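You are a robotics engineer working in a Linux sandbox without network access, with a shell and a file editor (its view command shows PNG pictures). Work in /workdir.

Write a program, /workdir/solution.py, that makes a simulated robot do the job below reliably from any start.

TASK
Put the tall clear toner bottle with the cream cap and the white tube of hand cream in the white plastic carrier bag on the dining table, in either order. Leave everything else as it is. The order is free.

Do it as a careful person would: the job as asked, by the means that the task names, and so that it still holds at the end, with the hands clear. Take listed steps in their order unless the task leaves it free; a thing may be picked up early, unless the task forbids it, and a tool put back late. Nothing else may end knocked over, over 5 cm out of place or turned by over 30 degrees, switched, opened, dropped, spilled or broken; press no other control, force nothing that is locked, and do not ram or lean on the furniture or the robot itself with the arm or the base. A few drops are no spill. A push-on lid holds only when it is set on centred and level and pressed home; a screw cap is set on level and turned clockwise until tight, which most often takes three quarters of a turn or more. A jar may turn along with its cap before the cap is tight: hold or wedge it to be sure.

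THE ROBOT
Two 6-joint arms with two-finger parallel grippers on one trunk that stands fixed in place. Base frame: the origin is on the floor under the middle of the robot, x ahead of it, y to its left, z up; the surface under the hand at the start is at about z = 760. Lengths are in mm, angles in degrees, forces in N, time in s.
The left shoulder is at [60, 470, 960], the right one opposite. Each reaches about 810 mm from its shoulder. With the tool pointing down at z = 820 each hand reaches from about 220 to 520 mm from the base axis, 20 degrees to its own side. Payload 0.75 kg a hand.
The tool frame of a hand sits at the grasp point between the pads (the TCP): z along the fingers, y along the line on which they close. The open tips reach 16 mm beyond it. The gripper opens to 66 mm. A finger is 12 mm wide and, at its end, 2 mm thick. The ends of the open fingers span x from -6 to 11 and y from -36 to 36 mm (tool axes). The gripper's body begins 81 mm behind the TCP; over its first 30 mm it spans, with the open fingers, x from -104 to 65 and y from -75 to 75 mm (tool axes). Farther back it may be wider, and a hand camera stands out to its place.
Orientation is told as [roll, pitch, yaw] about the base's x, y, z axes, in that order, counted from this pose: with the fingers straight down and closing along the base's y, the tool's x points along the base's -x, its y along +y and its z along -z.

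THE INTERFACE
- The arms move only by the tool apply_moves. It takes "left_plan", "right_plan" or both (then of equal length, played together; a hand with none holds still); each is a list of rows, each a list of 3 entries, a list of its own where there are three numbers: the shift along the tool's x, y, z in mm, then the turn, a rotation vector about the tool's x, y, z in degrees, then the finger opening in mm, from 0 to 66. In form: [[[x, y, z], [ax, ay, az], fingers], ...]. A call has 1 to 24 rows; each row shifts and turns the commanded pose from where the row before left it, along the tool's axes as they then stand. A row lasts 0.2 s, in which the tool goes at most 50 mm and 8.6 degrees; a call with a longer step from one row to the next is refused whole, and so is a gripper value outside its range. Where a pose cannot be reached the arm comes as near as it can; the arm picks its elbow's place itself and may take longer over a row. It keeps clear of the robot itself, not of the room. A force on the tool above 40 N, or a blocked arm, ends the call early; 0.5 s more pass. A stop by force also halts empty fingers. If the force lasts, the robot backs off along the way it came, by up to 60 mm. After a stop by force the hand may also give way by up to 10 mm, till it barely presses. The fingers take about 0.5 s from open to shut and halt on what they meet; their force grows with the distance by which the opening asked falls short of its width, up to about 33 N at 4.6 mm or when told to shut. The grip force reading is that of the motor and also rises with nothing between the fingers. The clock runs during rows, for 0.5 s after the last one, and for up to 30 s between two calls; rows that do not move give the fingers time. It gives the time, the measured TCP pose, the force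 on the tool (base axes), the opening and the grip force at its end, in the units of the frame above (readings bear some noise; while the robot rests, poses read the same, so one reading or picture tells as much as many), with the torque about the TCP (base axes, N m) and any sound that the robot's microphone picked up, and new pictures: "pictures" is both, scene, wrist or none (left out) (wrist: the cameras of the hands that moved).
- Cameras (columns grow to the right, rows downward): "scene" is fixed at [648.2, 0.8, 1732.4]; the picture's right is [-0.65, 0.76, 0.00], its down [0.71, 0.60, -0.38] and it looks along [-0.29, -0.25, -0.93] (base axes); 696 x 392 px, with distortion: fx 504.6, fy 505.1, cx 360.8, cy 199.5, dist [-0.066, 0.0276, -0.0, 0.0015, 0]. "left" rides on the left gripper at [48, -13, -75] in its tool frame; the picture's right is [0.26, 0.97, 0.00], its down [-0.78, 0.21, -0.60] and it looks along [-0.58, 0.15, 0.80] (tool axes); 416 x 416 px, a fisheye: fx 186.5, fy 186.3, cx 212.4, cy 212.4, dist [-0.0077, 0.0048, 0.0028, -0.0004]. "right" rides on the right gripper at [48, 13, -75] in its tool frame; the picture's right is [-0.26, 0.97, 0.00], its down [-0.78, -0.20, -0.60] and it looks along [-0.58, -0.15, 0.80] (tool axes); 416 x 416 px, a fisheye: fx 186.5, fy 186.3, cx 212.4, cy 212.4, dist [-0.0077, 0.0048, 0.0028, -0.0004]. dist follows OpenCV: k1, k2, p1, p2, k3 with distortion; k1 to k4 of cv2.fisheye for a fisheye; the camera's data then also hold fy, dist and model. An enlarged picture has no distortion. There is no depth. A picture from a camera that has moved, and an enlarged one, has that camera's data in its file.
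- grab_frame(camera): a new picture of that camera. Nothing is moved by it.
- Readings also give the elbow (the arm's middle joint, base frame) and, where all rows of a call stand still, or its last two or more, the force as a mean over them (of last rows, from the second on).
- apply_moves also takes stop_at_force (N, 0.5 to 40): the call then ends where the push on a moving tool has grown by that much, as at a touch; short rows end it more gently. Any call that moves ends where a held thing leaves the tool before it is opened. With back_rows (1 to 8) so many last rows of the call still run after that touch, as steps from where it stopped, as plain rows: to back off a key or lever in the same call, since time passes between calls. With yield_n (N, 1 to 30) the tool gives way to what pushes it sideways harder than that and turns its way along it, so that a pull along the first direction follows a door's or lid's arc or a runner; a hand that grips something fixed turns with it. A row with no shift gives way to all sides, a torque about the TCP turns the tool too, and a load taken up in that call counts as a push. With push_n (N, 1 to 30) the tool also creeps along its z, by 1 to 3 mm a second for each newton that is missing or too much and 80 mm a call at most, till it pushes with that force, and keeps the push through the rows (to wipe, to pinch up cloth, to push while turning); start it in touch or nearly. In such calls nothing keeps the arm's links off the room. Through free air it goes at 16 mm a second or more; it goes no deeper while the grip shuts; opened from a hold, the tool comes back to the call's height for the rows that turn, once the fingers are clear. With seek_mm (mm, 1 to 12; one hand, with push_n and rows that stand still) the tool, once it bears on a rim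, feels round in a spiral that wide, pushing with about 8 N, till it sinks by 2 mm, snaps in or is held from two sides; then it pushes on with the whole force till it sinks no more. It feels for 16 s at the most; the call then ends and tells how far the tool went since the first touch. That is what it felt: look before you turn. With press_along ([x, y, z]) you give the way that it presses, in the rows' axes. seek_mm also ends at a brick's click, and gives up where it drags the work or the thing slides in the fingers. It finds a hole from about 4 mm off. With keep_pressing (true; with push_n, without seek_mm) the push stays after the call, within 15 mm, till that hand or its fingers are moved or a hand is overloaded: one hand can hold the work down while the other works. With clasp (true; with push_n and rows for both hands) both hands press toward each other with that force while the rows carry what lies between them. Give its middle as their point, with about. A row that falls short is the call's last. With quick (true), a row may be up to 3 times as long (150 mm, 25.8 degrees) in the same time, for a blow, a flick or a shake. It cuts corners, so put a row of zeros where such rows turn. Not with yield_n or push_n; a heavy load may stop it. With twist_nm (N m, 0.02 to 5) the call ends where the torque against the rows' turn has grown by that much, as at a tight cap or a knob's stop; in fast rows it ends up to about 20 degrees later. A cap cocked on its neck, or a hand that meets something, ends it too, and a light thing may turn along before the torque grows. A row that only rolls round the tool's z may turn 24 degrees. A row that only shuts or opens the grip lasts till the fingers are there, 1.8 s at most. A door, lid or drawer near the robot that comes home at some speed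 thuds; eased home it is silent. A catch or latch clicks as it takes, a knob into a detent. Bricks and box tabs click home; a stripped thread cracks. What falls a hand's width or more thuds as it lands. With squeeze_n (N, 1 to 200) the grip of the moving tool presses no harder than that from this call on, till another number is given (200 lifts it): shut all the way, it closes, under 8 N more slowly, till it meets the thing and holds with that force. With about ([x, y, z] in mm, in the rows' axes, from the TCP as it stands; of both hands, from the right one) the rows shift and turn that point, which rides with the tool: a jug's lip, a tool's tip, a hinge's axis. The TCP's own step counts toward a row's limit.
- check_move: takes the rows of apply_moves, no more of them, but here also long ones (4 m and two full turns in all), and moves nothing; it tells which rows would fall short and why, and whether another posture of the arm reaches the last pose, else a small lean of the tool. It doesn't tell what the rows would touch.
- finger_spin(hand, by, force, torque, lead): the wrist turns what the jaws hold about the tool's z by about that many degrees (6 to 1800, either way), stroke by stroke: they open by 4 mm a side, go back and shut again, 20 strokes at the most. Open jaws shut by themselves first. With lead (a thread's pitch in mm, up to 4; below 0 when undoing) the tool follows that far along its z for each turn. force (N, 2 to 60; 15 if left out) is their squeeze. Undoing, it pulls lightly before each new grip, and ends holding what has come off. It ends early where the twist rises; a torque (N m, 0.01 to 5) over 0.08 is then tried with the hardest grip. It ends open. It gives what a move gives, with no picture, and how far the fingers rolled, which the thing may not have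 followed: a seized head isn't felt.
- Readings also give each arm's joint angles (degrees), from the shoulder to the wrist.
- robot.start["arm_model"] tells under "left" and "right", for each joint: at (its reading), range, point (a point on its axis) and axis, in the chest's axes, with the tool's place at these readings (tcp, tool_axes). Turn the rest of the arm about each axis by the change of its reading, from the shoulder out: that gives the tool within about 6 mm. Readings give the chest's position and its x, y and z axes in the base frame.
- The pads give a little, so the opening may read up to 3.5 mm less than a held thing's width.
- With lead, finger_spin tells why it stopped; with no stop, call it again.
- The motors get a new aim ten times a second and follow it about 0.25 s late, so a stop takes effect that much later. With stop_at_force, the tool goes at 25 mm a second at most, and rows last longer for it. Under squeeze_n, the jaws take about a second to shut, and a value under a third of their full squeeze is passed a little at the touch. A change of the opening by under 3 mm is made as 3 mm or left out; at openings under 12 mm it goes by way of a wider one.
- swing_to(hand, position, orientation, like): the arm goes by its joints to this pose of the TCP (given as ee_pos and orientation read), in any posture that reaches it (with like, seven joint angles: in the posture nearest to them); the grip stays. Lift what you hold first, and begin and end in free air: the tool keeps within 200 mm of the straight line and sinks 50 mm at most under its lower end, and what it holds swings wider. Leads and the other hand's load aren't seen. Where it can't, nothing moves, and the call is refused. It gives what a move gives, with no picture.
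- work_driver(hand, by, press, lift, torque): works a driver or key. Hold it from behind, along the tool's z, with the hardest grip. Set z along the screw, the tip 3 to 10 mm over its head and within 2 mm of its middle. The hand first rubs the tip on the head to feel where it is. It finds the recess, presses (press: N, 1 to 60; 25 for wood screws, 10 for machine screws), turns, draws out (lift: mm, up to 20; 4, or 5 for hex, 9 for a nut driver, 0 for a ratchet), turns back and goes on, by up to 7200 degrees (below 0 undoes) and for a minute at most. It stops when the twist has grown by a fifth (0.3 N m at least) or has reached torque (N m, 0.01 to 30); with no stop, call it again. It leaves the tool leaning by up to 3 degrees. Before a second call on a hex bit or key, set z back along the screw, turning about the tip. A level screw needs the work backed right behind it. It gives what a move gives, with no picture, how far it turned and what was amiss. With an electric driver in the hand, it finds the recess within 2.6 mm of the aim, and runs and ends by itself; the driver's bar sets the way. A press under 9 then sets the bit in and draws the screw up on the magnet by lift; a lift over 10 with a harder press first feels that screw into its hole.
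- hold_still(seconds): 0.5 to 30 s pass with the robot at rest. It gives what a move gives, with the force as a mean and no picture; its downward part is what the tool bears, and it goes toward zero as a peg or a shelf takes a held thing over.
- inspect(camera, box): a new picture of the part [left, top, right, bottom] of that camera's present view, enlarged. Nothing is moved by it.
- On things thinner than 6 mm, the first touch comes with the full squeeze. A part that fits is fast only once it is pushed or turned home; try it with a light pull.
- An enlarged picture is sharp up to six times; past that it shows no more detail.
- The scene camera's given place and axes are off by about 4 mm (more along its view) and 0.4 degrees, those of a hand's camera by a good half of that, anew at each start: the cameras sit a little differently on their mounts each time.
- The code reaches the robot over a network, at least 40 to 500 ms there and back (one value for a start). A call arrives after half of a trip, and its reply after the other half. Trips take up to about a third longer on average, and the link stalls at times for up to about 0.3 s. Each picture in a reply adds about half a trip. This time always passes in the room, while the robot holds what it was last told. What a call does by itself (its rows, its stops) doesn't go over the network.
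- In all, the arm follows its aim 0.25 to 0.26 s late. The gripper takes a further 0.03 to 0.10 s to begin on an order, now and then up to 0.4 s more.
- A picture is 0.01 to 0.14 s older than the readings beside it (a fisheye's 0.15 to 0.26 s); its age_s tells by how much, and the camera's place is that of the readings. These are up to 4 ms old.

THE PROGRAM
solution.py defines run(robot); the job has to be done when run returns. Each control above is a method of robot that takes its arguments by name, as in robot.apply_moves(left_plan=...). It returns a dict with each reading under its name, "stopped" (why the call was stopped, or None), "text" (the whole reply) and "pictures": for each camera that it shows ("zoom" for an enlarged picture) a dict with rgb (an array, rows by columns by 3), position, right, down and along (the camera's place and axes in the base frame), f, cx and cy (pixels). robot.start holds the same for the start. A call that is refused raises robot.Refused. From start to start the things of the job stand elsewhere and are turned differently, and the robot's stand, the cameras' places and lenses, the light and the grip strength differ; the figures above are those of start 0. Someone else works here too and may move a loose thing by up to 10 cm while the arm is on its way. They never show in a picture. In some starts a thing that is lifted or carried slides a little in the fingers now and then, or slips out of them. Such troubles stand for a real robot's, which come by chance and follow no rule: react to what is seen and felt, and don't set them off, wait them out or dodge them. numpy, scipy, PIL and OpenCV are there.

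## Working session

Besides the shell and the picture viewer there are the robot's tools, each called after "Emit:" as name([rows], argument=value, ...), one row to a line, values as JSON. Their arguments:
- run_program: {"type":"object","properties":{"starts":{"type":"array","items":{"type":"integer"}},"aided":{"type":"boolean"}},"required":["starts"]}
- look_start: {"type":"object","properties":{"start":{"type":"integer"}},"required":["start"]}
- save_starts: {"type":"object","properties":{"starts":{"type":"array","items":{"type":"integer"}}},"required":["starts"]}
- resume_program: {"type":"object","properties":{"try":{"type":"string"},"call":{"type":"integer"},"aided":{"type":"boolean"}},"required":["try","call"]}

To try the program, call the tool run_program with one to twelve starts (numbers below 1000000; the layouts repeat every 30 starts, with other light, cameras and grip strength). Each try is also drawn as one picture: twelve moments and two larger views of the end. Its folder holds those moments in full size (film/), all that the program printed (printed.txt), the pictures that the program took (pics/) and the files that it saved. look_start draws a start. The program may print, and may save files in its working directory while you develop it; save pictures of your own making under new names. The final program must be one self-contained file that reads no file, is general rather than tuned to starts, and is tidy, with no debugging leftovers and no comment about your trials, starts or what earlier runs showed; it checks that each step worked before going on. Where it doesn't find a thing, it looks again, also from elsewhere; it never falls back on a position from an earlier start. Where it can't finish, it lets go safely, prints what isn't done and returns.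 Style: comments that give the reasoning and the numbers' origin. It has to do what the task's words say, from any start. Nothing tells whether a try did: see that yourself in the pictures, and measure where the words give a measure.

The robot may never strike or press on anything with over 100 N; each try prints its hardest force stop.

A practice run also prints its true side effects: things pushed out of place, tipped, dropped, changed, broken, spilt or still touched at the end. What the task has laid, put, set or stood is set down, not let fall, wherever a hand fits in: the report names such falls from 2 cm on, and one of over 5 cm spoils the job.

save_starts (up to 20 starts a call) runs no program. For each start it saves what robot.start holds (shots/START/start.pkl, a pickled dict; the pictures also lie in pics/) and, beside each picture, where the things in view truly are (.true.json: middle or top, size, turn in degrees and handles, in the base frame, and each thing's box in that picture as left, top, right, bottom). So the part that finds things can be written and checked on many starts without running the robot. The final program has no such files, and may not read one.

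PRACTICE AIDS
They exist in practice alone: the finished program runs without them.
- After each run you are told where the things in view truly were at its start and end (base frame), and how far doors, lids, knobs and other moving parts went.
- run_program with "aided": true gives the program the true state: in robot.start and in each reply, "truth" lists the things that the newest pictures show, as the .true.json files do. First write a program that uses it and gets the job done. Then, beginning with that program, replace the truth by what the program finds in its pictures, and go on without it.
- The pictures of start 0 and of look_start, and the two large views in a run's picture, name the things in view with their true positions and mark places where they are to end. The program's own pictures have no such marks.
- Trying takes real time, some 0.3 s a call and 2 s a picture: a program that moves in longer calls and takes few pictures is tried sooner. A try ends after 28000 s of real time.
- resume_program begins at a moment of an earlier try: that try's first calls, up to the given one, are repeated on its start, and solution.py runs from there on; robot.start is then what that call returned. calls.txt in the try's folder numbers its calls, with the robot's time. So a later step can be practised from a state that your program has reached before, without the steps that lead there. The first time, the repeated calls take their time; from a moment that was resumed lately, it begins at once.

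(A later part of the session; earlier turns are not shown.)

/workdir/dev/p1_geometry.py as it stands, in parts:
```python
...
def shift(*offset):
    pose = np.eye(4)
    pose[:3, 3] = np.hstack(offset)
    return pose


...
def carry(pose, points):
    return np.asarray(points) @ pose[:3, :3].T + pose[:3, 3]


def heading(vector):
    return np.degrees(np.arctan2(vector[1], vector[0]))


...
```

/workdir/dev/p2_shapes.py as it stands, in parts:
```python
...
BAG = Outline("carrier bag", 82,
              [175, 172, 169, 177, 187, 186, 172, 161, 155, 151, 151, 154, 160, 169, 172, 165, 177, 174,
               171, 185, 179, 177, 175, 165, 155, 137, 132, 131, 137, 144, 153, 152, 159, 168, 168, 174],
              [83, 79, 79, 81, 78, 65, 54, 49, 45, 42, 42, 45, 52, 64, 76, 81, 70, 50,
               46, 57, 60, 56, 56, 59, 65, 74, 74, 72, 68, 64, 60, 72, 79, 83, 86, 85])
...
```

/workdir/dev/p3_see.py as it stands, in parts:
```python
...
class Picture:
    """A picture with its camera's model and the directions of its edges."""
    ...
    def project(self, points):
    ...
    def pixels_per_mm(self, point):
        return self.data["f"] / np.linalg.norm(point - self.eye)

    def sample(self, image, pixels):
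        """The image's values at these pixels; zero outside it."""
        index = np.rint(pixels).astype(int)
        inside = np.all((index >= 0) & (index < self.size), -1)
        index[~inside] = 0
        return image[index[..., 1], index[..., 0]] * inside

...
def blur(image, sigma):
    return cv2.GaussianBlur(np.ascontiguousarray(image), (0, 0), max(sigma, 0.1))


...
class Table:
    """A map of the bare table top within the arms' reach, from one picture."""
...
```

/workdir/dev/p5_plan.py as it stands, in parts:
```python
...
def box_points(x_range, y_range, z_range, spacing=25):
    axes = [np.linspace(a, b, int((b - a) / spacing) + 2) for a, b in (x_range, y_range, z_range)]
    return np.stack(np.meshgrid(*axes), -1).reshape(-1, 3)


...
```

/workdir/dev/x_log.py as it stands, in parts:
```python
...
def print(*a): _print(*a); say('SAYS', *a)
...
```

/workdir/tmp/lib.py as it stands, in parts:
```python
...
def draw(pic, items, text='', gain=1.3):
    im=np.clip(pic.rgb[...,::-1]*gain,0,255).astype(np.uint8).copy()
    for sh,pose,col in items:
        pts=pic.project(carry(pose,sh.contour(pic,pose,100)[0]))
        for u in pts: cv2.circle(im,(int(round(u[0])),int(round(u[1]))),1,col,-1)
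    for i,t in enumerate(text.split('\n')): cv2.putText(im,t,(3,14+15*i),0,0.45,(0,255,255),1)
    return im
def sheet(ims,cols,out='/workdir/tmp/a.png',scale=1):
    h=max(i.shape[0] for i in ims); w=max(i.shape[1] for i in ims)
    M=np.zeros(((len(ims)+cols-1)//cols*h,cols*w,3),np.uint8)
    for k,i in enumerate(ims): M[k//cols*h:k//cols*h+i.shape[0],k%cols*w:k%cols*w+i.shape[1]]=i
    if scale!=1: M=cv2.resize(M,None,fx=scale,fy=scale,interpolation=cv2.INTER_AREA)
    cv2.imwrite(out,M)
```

View /workdir/runs/020_start101/film.png

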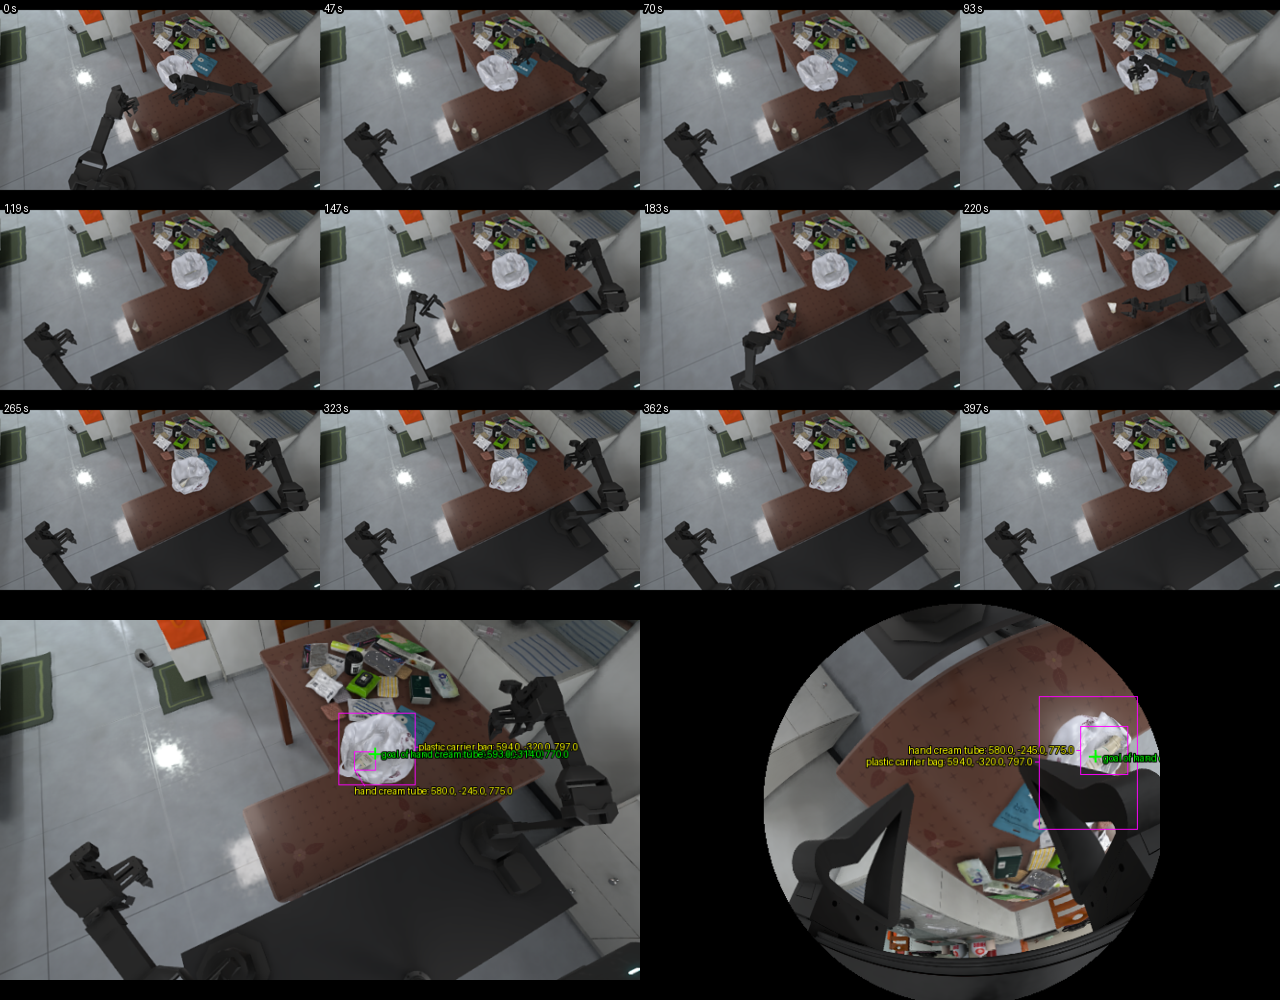

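```bash
cd /workdir; head -32 runs/020_start101/log.txt | cut -c1-150; cat > tmp/v9.py <<'P'
exec(open('/workdir/tmp/lib.py').read())
L=pickle.load(open(f'runs/{sys.argv[1]}/log.pkl','rb'))
sc=[x for x in L['fits'] if 'find_bag' in x[0]]
ps=[];last=None
for x in sc:
    d=x[2]
    if d['rgb'].shape[1]==696 and (last is None or not np.array_equal(last,d['rgb'])): ps.append(Picture(d,.7)); last=d['rgb']
print(ps[0].eye, ps[0].data['f'])
ims=[]
for p in ps[:2]:
    ims.append(draw(p,[],'',1.0))
for p in ps[:2]:
    T=Table(p); x=blur(p.sample(p.redness,p.project(T.cells)),1.5); ims.append(cv2.resize(cv2.applyColorMap(np.clip(x*500,0,255).astype(np.uint8),2).transpose(1,0,2),None,fx=2.3,fy=2.3))
sheet(ims,2)
P
python3 tmp/v9.py 020_start101
```

```text
#1 t3 park/travel l11 w66.0 [357 480 1095] d[-9 -247 -13] F14
#2 t4 park/travel l5 w66.0 [303 561 1097] d[50 -82 3] F14
#3 t7 park/travel r11 w66.0 [409 -353 1110] d[-124 297 -24] F21
#4 t10 park/travel r10 w66.0 [304 -563 1094] d[102 209 22] F16
     fit survey/find_bag car 0.31 moved [-1 0 0] 
     fit survey/find_bag car 0.30 moved [-1 0 0] 
     fit survey/find_bag car 0.28 moved [2 1 0] 
#6 t15 views/travel r11 w66.0 [506 -309 1048] d[-206 -251 52] F21
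#7 t16 views/travel r1 w66.0 [511 -273 1039] d[-1 -32 7] F21
#9 t19 park/travel r11 w66.0 [330 -552 1095] d[185 283 -59] F15
#10 t20 park/travel r1 w66.0 [304 -563 1095] d[23 14 6] F15
     fit survey/find_bag car 0.53 moved [3 -2 0] 
     fit survey/find_bag car 0.34 moved [0 -4 0] 
     fit survey/find_bag car 0.30 moved [-4 1 0] 
     fit find_sta/sighting ton 0.36 moved [1 -1 0] 
     fit find_sta/sighting ton 0.32 moved [1 0 0] 
     fit find_sta/sighting ton 0.34 moved [4 5 0] 
     fit find_sta/sighting ton 0.32 moved [-1 -2 0] 
     fit find_sta/sighting ton 0.29 moved [-1 -1 0] 
     fit find_sta/sighting ton 0.33 moved [-2 1 0] 
     fit find_sta/sighting han 0.47 moved [2 2 0] 
     fit find_sta/sighting han 0.45 moved [-5 1 0] 
     fit find_sta/sighting han 0.48 moved [2 1 0] 
     fit find_sta/sighting han 0.45 moved [-1 -1 0] 
     fit find_sta/sighting han 0.41 moved [2 1 0] 
     fit find_sta/sighting han 0.39 moved [0 0 0] 
     fit find_str/sighting ton 0.27 moved [-3 -1 0] 
     fit find_str/sighting ton 0.28 moved [-4 0 0] 
     fit find_str/sighting ton 0.29 moved [1 1 0] 
     fit find_str/sighting ton 0.23 moved [-1 -7 0] 
     fit find_str/sighting ton 0.20 moved [1 -1 0] 
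     fit find_str/sighting ton 0.22 moved [0 1 0] 
[   4.2  175.8 1820.7] 323.6
```

View /workdir/tmp/a.png

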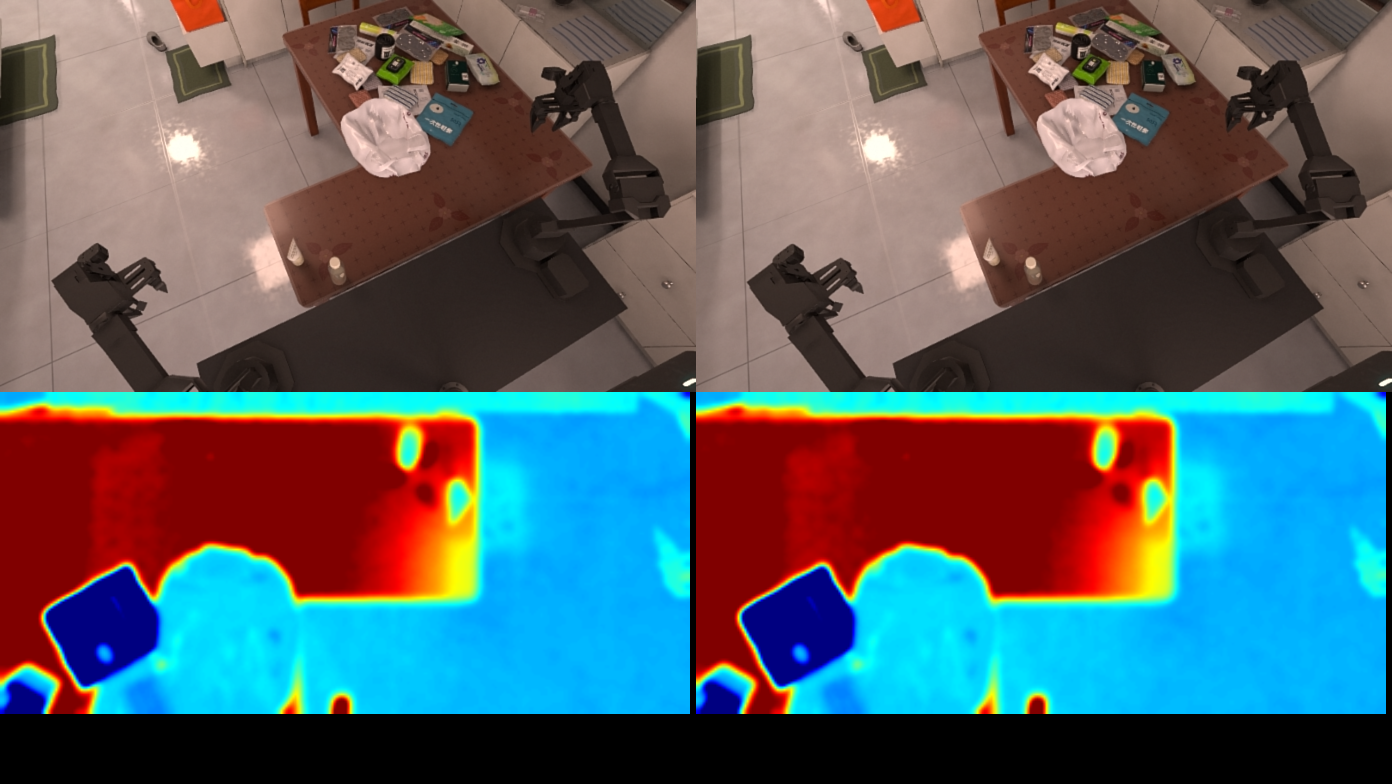

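```bash
cd /workdir; grep "SURVEY\|PICK\|SAYS" runs/020_start118/log.txt runs/020_start119/log.txt -h| cut -c1-170; cat > tmp/v10.py <<'P'
exec(open('/workdir/tmp/lib.py').read())
ims=[]
for arg in sys.argv[1:]:
    run,ks=arg.split(':')
    L=pickle.load(open(f'runs/{run}/log.pkl','rb'))
    for k in map(int,ks.split(',')):
        d,sc,B,T,todo=L['bags'][k]
        p=Picture(d,1.5); im=draw(p,[(BAG,B,(0,0,255))],f'{run} {k} {len(todo)}',1.0)
        r=np.log(blur(p.rgb.astype(np.float32),2.5)+8); y=r[...,1]-r[...,2]; y-=np.median(y)
        im2=cv2.applyColorMap(np.clip(y*1000+60,0,255).astype(np.uint8),2)
        for i in (im,im2):
            s=345/max(i.shape[:2]); ims.append(cv2.resize(i,None,fx=s,fy=s,interpolation=cv2.INTER_AREA))
sheet(ims,4)
P
python3 tmp/v10.py 020_start101:0,2,3 020_start118:0,1,3
```

```text
SURVEY [('ton', '[-344 224 100]'), ('han', '[-191 319 70]')] bag [643 -197 760] yaw 1 todo ['ton', 'han']
PICK right toner bottle [294 20 760] standing angle 75 h 99 across 4 q [50 37 110 -57 -54 28] cost 1.08
SURVEY [('ton', '[-28 23 23]'), ('han', '[-207 292 70]')] bag [627 -190 760] yaw -5 todo ['han']
PICK right hand cream tube [445 118 760] standing angle 70 h 57 across 70 q [57 57 71 0 -18 0] cost 0.35
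SURVEY [('ton', '[-17 23 25]'), ('han', '[26 -134 25]')] bag [624 -189 760] yaw -6 todo ['han']
SAYS Looking again, because no hand has a clear grip on the hand cream tube.
SURVEY [('ton', '[-17 23 22]'), ('han', '[26 -134 24]')] bag [624 -189 760] yaw -6 todo ['han']
PICK right hand cream tube [706 -321 779] LYING angle 70 h 57 across 90 q [15 54 58 -4 53 -166] cost inf
SAYS Looking again, because the fingers have missed the hand cream tube.
SURVEY [('ton', '[-17 29 22]'), ('han', '[-134 -36 25]')] bag [621 -196 760] yaw -8 todo ['han']
PICK right hand cream tube [513 -277 779] LYING angle 70 h 57 across 90 q [35 44 79 -17 61 -71] cost inf
SAYS Looking again, because the fingers have missed the hand cream tube.
SURVEY [('ton', '[-13 33 25]'), ('han', '[-59 18 8]')] bag [612 -202 760] yaw -8 todo []
SAYS The toner bottle is in the bag.
SAYS The hand cream tube is in the bag.
SURVEY [('ton', '[-309 137 100]'), ('han', '[-129 313 70]')] bag [646 -255 760] yaw 1 todo ['ton', 'han']
PICK right toner bottle [335 -122 760] standing angle 60 h 104 across 38 q [52 16 138 0 -34 0] cost 0.67
SURVEY [('ton', '[-28 26 23]'), ('han', '[-143 303 70]')] bag [625 -259 760] yaw -6 todo ['han']
PICK right hand cream tube [513 56 760] standing angle 70 h 57 across 45 q [50 56 74 0 -20 0] cost 0.29
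SAYS Looking again, because the hand cream tube has slipped in the fingers.
SURVEY [('ton', '[-29 27 23]'), ('han', '[-139 306 70]')] bag [625 -260 760] yaw -5 todo ['han']
PICK right hand cream tube [515 58 760] standing angle 70 h 57 across 52 q [50 57 72 0 -19 0] cost 0.33
SAYS Looking again, because the right arm stopped in row 2 (right hand): the held thing left the tool; the commanded pose is now the measured one.
SURVEY [('ton', '[-29 26 23]'), ('han', '[-139 314 70]')] bag [625 -260 760] yaw -6 todo ['han']
PICK right hand cream tube [517 67 760] standing angle 70 h 57 across 87 q [50 59 68 0 -17 0] cost 0.43
SURVEY [('ton', '[-13 30 23]')] bag [623 -260 760] yaw -6 todo []
SAYS The toner bottle is in the bag.
SAYS The hand cream tube is in the bag.
```

View /workdir/tmp/a.png

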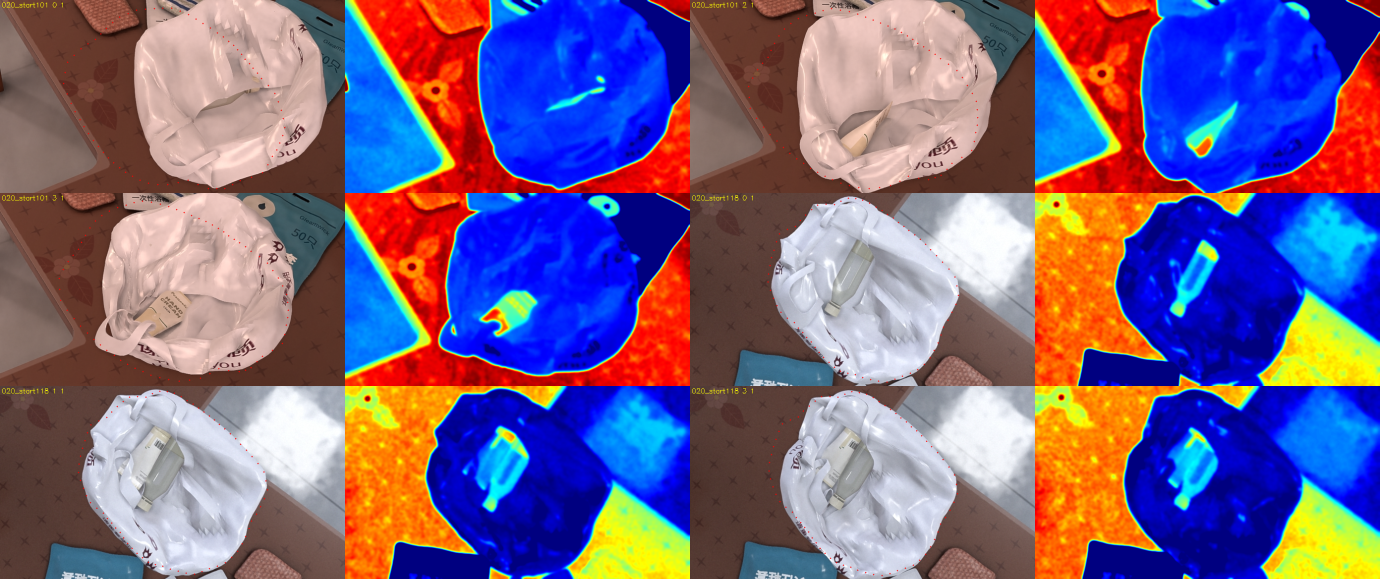

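Emit:
save_starts(starts=[200,201,202,203,204,205,206,207,208,209,210,211,212,213,214,215,216,217,218,219])

```text
shots/200: start.pkl, pics/000_scene.true.json, pics/000_right.true.json, pics/000_left.true.json
shots/201: start.pkl, pics/000_scene.true.json, pics/000_right.true.json, pics/000_left.true.json
shots/202: start.pkl, pics/000_scene.true.json, pics/000_right.true.json, pics/000_left.true.json
shots/203: start.pkl, pics/000_scene.true.json, pics/000_right.true.json, pics/000_left.true.json
shots/204: start.pkl, pics/000_scene.true.json, pics/000_right.true.json, pics/000_left.true.json
shots/205: start.pkl, pics/000_scene.true.json, pics/000_right.true.json, pics/000_left.true.json
shots/206: start.pkl, pics/000_scene.true.json, pics/000_right.true.json, pics/000_left.true.json
shots/207: start.pkl, pics/000_scene.true.json, pics/000_right.true.json, pics/000_left.true.json
shots/208: start.pkl, pics/000_scene.true.json, pics/000_right.true.json, pics/000_left.true.json
shots/209: start.pkl, pics/000_scene.true.json, pics/000_right.true.json, pics/000_left.true.json
shots/210: start.pkl, pics/000_scene.true.json, pics/000_right.true.json, pics/000_left.true.json
shots/211: start.pkl, pics/000_scene.true.json, pics/000_right.true.json, pics/000_left.true.json
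shots/212: start.pkl, pics/000_scene.true.json, pics/000_right.true.json, pics/000_left.true.json
shots/213: start.pkl, pics/000_scene.true.json, pics/000_right.true.json, pics/000_left.true.json
shots/214: start.pkl, pics/000_scene.true.json, pics/000_right.true.json, pics/000_left.true.json
shots/215: start.pkl, pics/000_scene.true.json, pics/000_right.true.json, pics/000_left.true.json
shots/216: start.pkl, pics/000_scene.true.json, pics/000_right.true.json, pics/000_left.true.json
shots/217: start.pkl, pics/000_scene.true.json, pics/000_right.true.json, pics/000_left.true.json
shots/218: start.pkl, pics/000_scene.true.json, pics/000_right.true.json, pics/000_left.true.json
shots/219: start.pkl, pics/000_scene.true.json, pics/000_right.true.json, pics/000_left.true.json
```

Emit:
save_starts(starts=[220,221,222,223,224,225,226,227,228,229,230,231,232,233,234,235,236,237,238,239])

```text
shots/220: start.pkl, pics/000_scene.true.json, pics/000_right.true.json, pics/000_left.true.json
shots/221: start.pkl, pics/000_scene.true.json, pics/000_right.true.json, pics/000_left.true.json
shots/222: start.pkl, pics/000_scene.true.json, pics/000_right.true.json, pics/000_left.true.json
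shots/223: start.pkl, pics/000_scene.true.json, pics/000_right.true.json, pics/000_left.true.json
shots/224: start.pkl, pics/000_scene.true.json, pics/000_right.true.json, pics/000_left.true.json
shots/225: start.pkl, pics/000_scene.true.json, pics/000_right.true.json, pics/000_left.true.json
shots/226: start.pkl, pics/000_scene.true.json, pics/000_right.true.json, pics/000_left.true.json
shots/227: start.pkl, pics/000_scene.true.json, pics/000_right.true.json, pics/000_left.true.json
shots/228: start.pkl, pics/000_scene.true.json, pics/000_right.true.json, pics/000_left.true.json
shots/229: start.pkl, pics/000_scene.true.json, pics/000_right.true.json, pics/000_left.true.json
shots/230: start.pkl, pics/000_scene.true.json, pics/000_right.true.json, pics/000_left.true.json
shots/231: start.pkl, pics/000_scene.true.json, pics/000_right.true.json, pics/000_left.true.json
shots/232: start.pkl, pics/000_scene.true.json, pics/000_right.true.json, pics/000_left.true.json
shots/233: start.pkl, pics/000_scene.true.json, pics/000_right.true.json, pics/000_left.true.json
shots/234: start.pkl, pics/000_scene.true.json, pics/000_right.true.json, pics/000_left.true.json
shots/235: start.pkl, pics/000_scene.true.json, pics/000_right.true.json, pics/000_left.true.json
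shots/236: start.pkl, pics/000_scene.true.json, pics/000_right.true.json, pics/000_left.true.json
shots/237: start.pkl, pics/000_scene.true.json, pics/000_right.true.json, pics/000_left.true.json
shots/238: start.pkl, pics/000_scene.true.json, pics/000_right.true.json, pics/000_left.true.json
shots/239: start.pkl, pics/000_scene.true.json, pics/000_right.true.json, pics/000_left.true.json
```

Emit:
save_starts(starts=[240,241,242,243,244,245,246,247,248,249,250,251,252,253,254,255,256,257,258,259])

```text
shots/240: start.pkl, pics/000_scene.true.json, pics/000_right.true.json, pics/000_left.true.json
shots/241: start.pkl, pics/000_scene.true.json, pics/000_right.true.json, pics/000_left.true.json
shots/242: start.pkl, pics/000_scene.true.json, pics/000_right.true.json, pics/000_left.true.json
shots/243: start.pkl, pics/000_scene.true.json, pics/000_right.true.json, pics/000_left.true.json
shots/244: start.pkl, pics/000_scene.true.json, pics/000_right.true.json, pics/000_left.true.json
shots/245: start.pkl, pics/000_scene.true.json, pics/000_right.true.json, pics/000_left.true.json
shots/246: start.pkl, pics/000_scene.true.json, pics/000_right.true.json, pics/000_left.true.json
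shots/247: start.pkl, pics/000_scene.true.json, pics/000_right.true.json, pics/000_left.true.json
shots/248: start.pkl, pics/000_scene.true.json, pics/000_right.true.json, pics/000_left.true.json
shots/249: start.pkl, pics/000_scene.true.json, pics/000_right.true.json, pics/000_left.true.json
shots/250: start.pkl, pics/000_scene.true.json, pics/000_right.true.json, pics/000_left.true.json
shots/251: start.pkl, pics/000_scene.true.json, pics/000_right.true.json, pics/000_left.true.json
shots/252: start.pkl, pics/000_scene.true.json, pics/000_right.true.json, pics/000_left.true.json
shots/253: start.pkl, pics/000_scene.true.json, pics/000_right.true.json, pics/000_left.true.json
shots/254: start.pkl, pics/000_scene.true.json, pics/000_right.true.json, pics/000_left.true.json
shots/255: start.pkl, pics/000_scene.true.json, pics/000_right.true.json, pics/000_left.true.json
shots/256: start.pkl, pics/000_scene.true.json, pics/000_right.true.json, pics/000_left.true.json
shots/257: start.pkl, pics/000_scene.true.json, pics/000_right.true.json, pics/000_left.true.json
shots/258: start.pkl, pics/000_scene.true.json, pics/000_right.true.json, pics/000_left.true.json
shots/259: start.pkl, pics/000_scene.true.json, pics/000_right.true.json, pics/000_left.true.json
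```

Emit:
save_starts(starts=[260,261,262,263,264,265,266,267,268,269,270,271,272,273,274,275,276,277,278,279])

```text
shots/260: start.pkl, pics/000_scene.true.json, pics/000_right.true.json, pics/000_left.true.json
shots/261: start.pkl, pics/000_scene.true.json, pics/000_right.true.json, pics/000_left.true.json
shots/262: start.pkl, pics/000_scene.true.json, pics/000_right.true.json, pics/000_left.true.json
shots/263: start.pkl, pics/000_scene.true.json, pics/000_right.true.json, pics/000_left.true.json
shots/264: start.pkl, pics/000_scene.true.json, pics/000_right.true.json, pics/000_left.true.json
shots/265: start.pkl, pics/000_scene.true.json, pics/000_right.true.json, pics/000_left.true.json
shots/266: start.pkl, pics/000_scene.true.json, pics/000_right.true.json, pics/000_left.true.json
shots/267: start.pkl, pics/000_scene.true.json, pics/000_right.true.json, pics/000_left.true.json
shots/268: start.pkl, pics/000_scene.true.json, pics/000_right.true.json, pics/000_left.true.json
shots/269: start.pkl, pics/000_scene.true.json, pics/000_right.true.json, pics/000_left.true.json
shots/270: start.pkl, pics/000_scene.true.json, pics/000_right.true.json, pics/000_left.true.json
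shots/271: start.pkl, pics/000_scene.true.json, pics/000_right.true.json, pics/000_left.true.json
shots/272: start.pkl, pics/000_scene.true.json, pics/000_right.true.json, pics/000_left.true.json
shots/273: start.pkl, pics/000_scene.true.json, pics/000_right.true.json, pics/000_left.true.json
shots/274: start.pkl, pics/000_scene.true.json, pics/000_right.true.json, pics/000_left.true.json
shots/275: start.pkl, pics/000_scene.true.json, pics/000_right.true.json, pics/000_left.true.json
shots/276: start.pkl, pics/000_scene.true.json, pics/000_right.true.json, pics/000_left.true.json
shots/277: start.pkl, pics/000_scene.true.json, pics/000_right.true.json, pics/000_left.true.json
shots/278: start.pkl, pics/000_scene.true.json, pics/000_right.true.json, pics/000_left.true.json
shots/279: start.pkl, pics/000_scene.true.json, pics/000_right.true.json, pics/000_left.true.json
```

Emit:
save_starts(starts=[280,281,282,283,284,285,286,287,288,289,290,291,292,293,294,295,296,297,298,101])

```text
shots/280: start.pkl, pics/000_scene.true.json, pics/000_right.true.json, pics/000_left.true.json
shots/281: start.pkl, pics/000_scene.true.json, pics/000_right.true.json, pics/000_left.true.json
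shots/282: start.pkl, pics/000_scene.true.json, pics/000_right.true.json, pics/000_left.true.json
shots/283: start.pkl, pics/000_scene.true.json, pics/000_right.true.json, pics/000_left.true.json
shots/284: start.pkl, pics/000_scene.true.json, pics/000_right.true.json, pics/000_left.true.json
shots/285: start.pkl, pics/000_scene.true.json, pics/000_right.true.json, pics/000_left.true.json
shots/286: start.pkl, pics/000_scene.true.json, pics/000_right.true.json, pics/000_left.true.json
shots/287: start.pkl, pics/000_scene.true.json, pics/000_right.true.json, pics/000_left.true.json
shots/288: start.pkl, pics/000_scene.true.json, pics/000_right.true.json, pics/000_left.true.json
shots/289: start.pkl, pics/000_scene.true.json, pics/000_right.true.json, pics/000_left.true.json
shots/290: start.pkl, pics/000_scene.true.json, pics/000_right.true.json, pics/000_left.true.json
shots/291: start.pkl, pics/000_scene.true.json, pics/000_right.true.json, pics/000_left.true.json
shots/292: start.pkl, pics/000_scene.true.json, pics/000_right.true.json, pics/000_left.true.json
shots/293: start.pkl, pics/000_scene.true.json, pics/000_right.true.json, pics/000_left.true.json
shots/294: start.pkl, pics/000_scene.true.json, pics/000_right.true.json, pics/000_left.true.json
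shots/295: start.pkl, pics/000_scene.true.json, pics/000_right.true.json, pics/000_left.true.json
shots/296: start.pkl, pics/000_scene.true.json, pics/000_right.true.json, pics/000_left.true.json
shots/297: start.pkl, pics/000_scene.true.json, pics/000_right.true.json, pics/000_left.true.json
shots/298: start.pkl, pics/000_scene.true.json, pics/000_right.true.json, pics/000_left.true.json
shots/101: start.pkl, pics/000_scene.true.json, pics/000_right.true.json, pics/000_left.true.json
```

```bash
cd /workdir; cat >> tmp/lib.py <<'P'
def shots(): return sorted(int(s) for s in os.listdir('/workdir/shots') if s.isdigit())
def shot(s):
    st=pickle.load(open(f'/workdir/shots/{s}/start.pkl','rb')); T=json.load(open(f'/workdir/shots/{s}/pics/000_scene.true.json')); T=T if isinstance(T,list) else T['things']
    return st,{t['name']:t for t in T}
P
cat > tmp/t7.py <<'P'
exec(open('/workdir/tmp/lib.py').read())
rows=[];ims=[]
for s in shots():
    st,T=shot(s); d=st['pictures']['scene']; p=Picture(d,.7)
    lg=np.log(blur(p.rgb.astype(np.float32),1.5)+8); red=lg[...,0]-lg[...,1]; yel=lg[...,1]-lg[...,2]
    B=shift(T['plastic carrier bag']['centre'][:2],760) if 'plastic carrier bag' in T else None
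    if B is None: print('no bag',s); continue
    pts=carry(B,box_points((-80,80),(-80,80),(60,60.1),10)); px=p.project(pts); ok=p.sample(np.ones_like(red),px)>0
    g=[np.median(p.sample(x,px)[ok]) for x in (red,yel,lg[...,1])]
    rim=p.sample(np.ones_like(red),p.project(carry(B,BAG.rim))).mean()
    pts=box_points((230,430),(-450,-150),(760,760.1),10); px=p.project(pts); r=p.sample(red,px); ok=r>np.percentile(r,60)
    c=[np.median(p.sample(x,px)[ok]) for x in (red,yel,lg[...,1])]
    v=B[:3,3]-p.eye; el=np.degrees(np.arcsin(-v[2]/np.linalg.norm(v)))
    rows.append((s,*p.eye,d['f'],p.pixels_per_mm(B[:3,3]),el,heading(-v),rim,g[0],g[1],np.exp(g[2])-8,c[0]-g[0],c[1]-g[1],np.exp(c[2])-8,np.percentile(red,25)-g[0],np.median(yel[np.abs(red-np.percentile(red,25))<.03])-g[1]))
R=np.array(rows); names='s ex ey ez f px/mm elev azim rimvis greyR greyY bagG clothR clothY clothG p25err yerr'.split()
for i,n in enumerate(names[1:],1):
    o=np.argsort(R[:,i]); print(n.ljust(8),' '.join('%.2f'%v for v in np.percentile(R[:,i],[0,5,25,50,75,95,100])),'| low',R[o[:4],0].astype(int),'high',R[o[-4:],0].astype(int))
P
python3 tmp/t7.py
```

```text
ex       -118.00 28.24 225.83 428.60 584.85 666.74 795.00 | low [251 225 288 280] high [  4 223 219 244]
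ey       -503.40 -320.77 -223.65 -139.45 -23.30 225.81 400.70 | low [ 39   4 216 210] high [235 263   6 244]
ez       1732.40 1760.06 1786.73 1816.55 1846.17 2160.80 2187.40 | low [  0 215  14 270] high [261  15 201  10]
f        299.30 331.08 397.40 504.60 504.60 504.60 504.60 | low [227 236 217  24] high [294 293 295 297]
px/mm    0.25 0.29 0.34 0.40 0.45 0.48 0.50 | low [101 227 236 206] high [293 279  35   0]
elev     54.13 60.12 66.04 73.45 79.53 86.32 88.48 | low [101 225 272 257] high [  8 226 277 271]
azim     -179.77 -171.28 85.78 132.99 163.16 174.58 178.91 | low [280 224 277 203] high [257 259 271 252]
rimvis   0.67 0.71 0.87 1.00 1.00 1.00 1.00 | low [269 233 284 273] high [295 296 297 298]
greyR    -0.11 -0.07 -0.03 -0.01 0.01 0.04 0.18 | low [244 252  23 255] high [268  32 285 101]
greyY    -0.14 -0.09 -0.06 -0.04 -0.02 0.01 0.05 | low [ 17 252 288 244] high [246 285 268 101]
bagG     83.97 125.22 133.70 141.58 151.57 167.08 200.39 | low [247 225 236 285] high [237  23 260 244]
clothR   0.32 0.35 0.37 0.37 0.38 0.39 0.40 | low [250  18  32 238] high [263  33  17 236]
clothY   0.15 0.18 0.19 0.19 0.19 0.20 0.21 | low [250  18  32 238] high [  6 278 285 221]
clothG   25.83 32.65 35.60 39.03 42.20 47.91 58.87 | low [236 225  32 247] high [238 231 221 244]
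p25err   -0.05 -0.03 -0.03 -0.02 -0.02 -0.00 -0.00 | low [241  15  39 216] high [268 274   0 270]
yerr     -0.01 -0.01 0.00 0.01 0.02 0.03 0.04 | low [238  39 252 218] high [274   0 292 268]
```

```bash
cd /workdir; cat > tmp/v11.py <<'P'
exec(open('/workdir/tmp/lib.py').read())
def cream(d):
    lg=np.log(blur(d['rgb'].astype(np.float32),1.0)+8); red=lg[...,0]-lg[...,1]; yel=lg[...,1]-lg[...,2]
    c=yel-0.5*red; return c-np.median(c)
ds=[shot(s)[0]['pictures']['scene'] for s in (101,236,244,250)]
def scenes(run):
    L=pickle.load(open(f'runs/{run}/log.pkl','rb')); out=[]
    for x in L['fits']:
        d=x[2]
        if 'find_bag' in x[0] and d['rgb'].shape[1]==696 and (not out or not np.array_equal(out[-1]['rgb'],d['rgb'])): out.append(d)
    return out
ds+=[scenes('018_start7')[1],scenes('019_start0')[2],scenes('019_start9')[2],scenes('020_start118')[2],scenes('020_start101')[4]]
ims=[]
for d in ds:
    p=Picture(d,.7); T=Table(p); px=p.project(T.cells)
    x=p.sample(cream(d),px); im=cv2.applyColorMap(np.clip(x*1500+60,0,255).astype(np.uint8),2)
    rgb=np.dstack([p.sample(d['rgb'][...,i],px) for i in (2,1,0)]).astype(np.uint8)
    ims.append(cv2.resize(np.vstack([rgb[20:230].transpose(1,0,2),im[20:230].transpose(1,0,2)]),None,fx=1.3,fy=1.3))
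sheet(ims,5)
P
python3 tmp/v11.py
```

```text
(no output)
```

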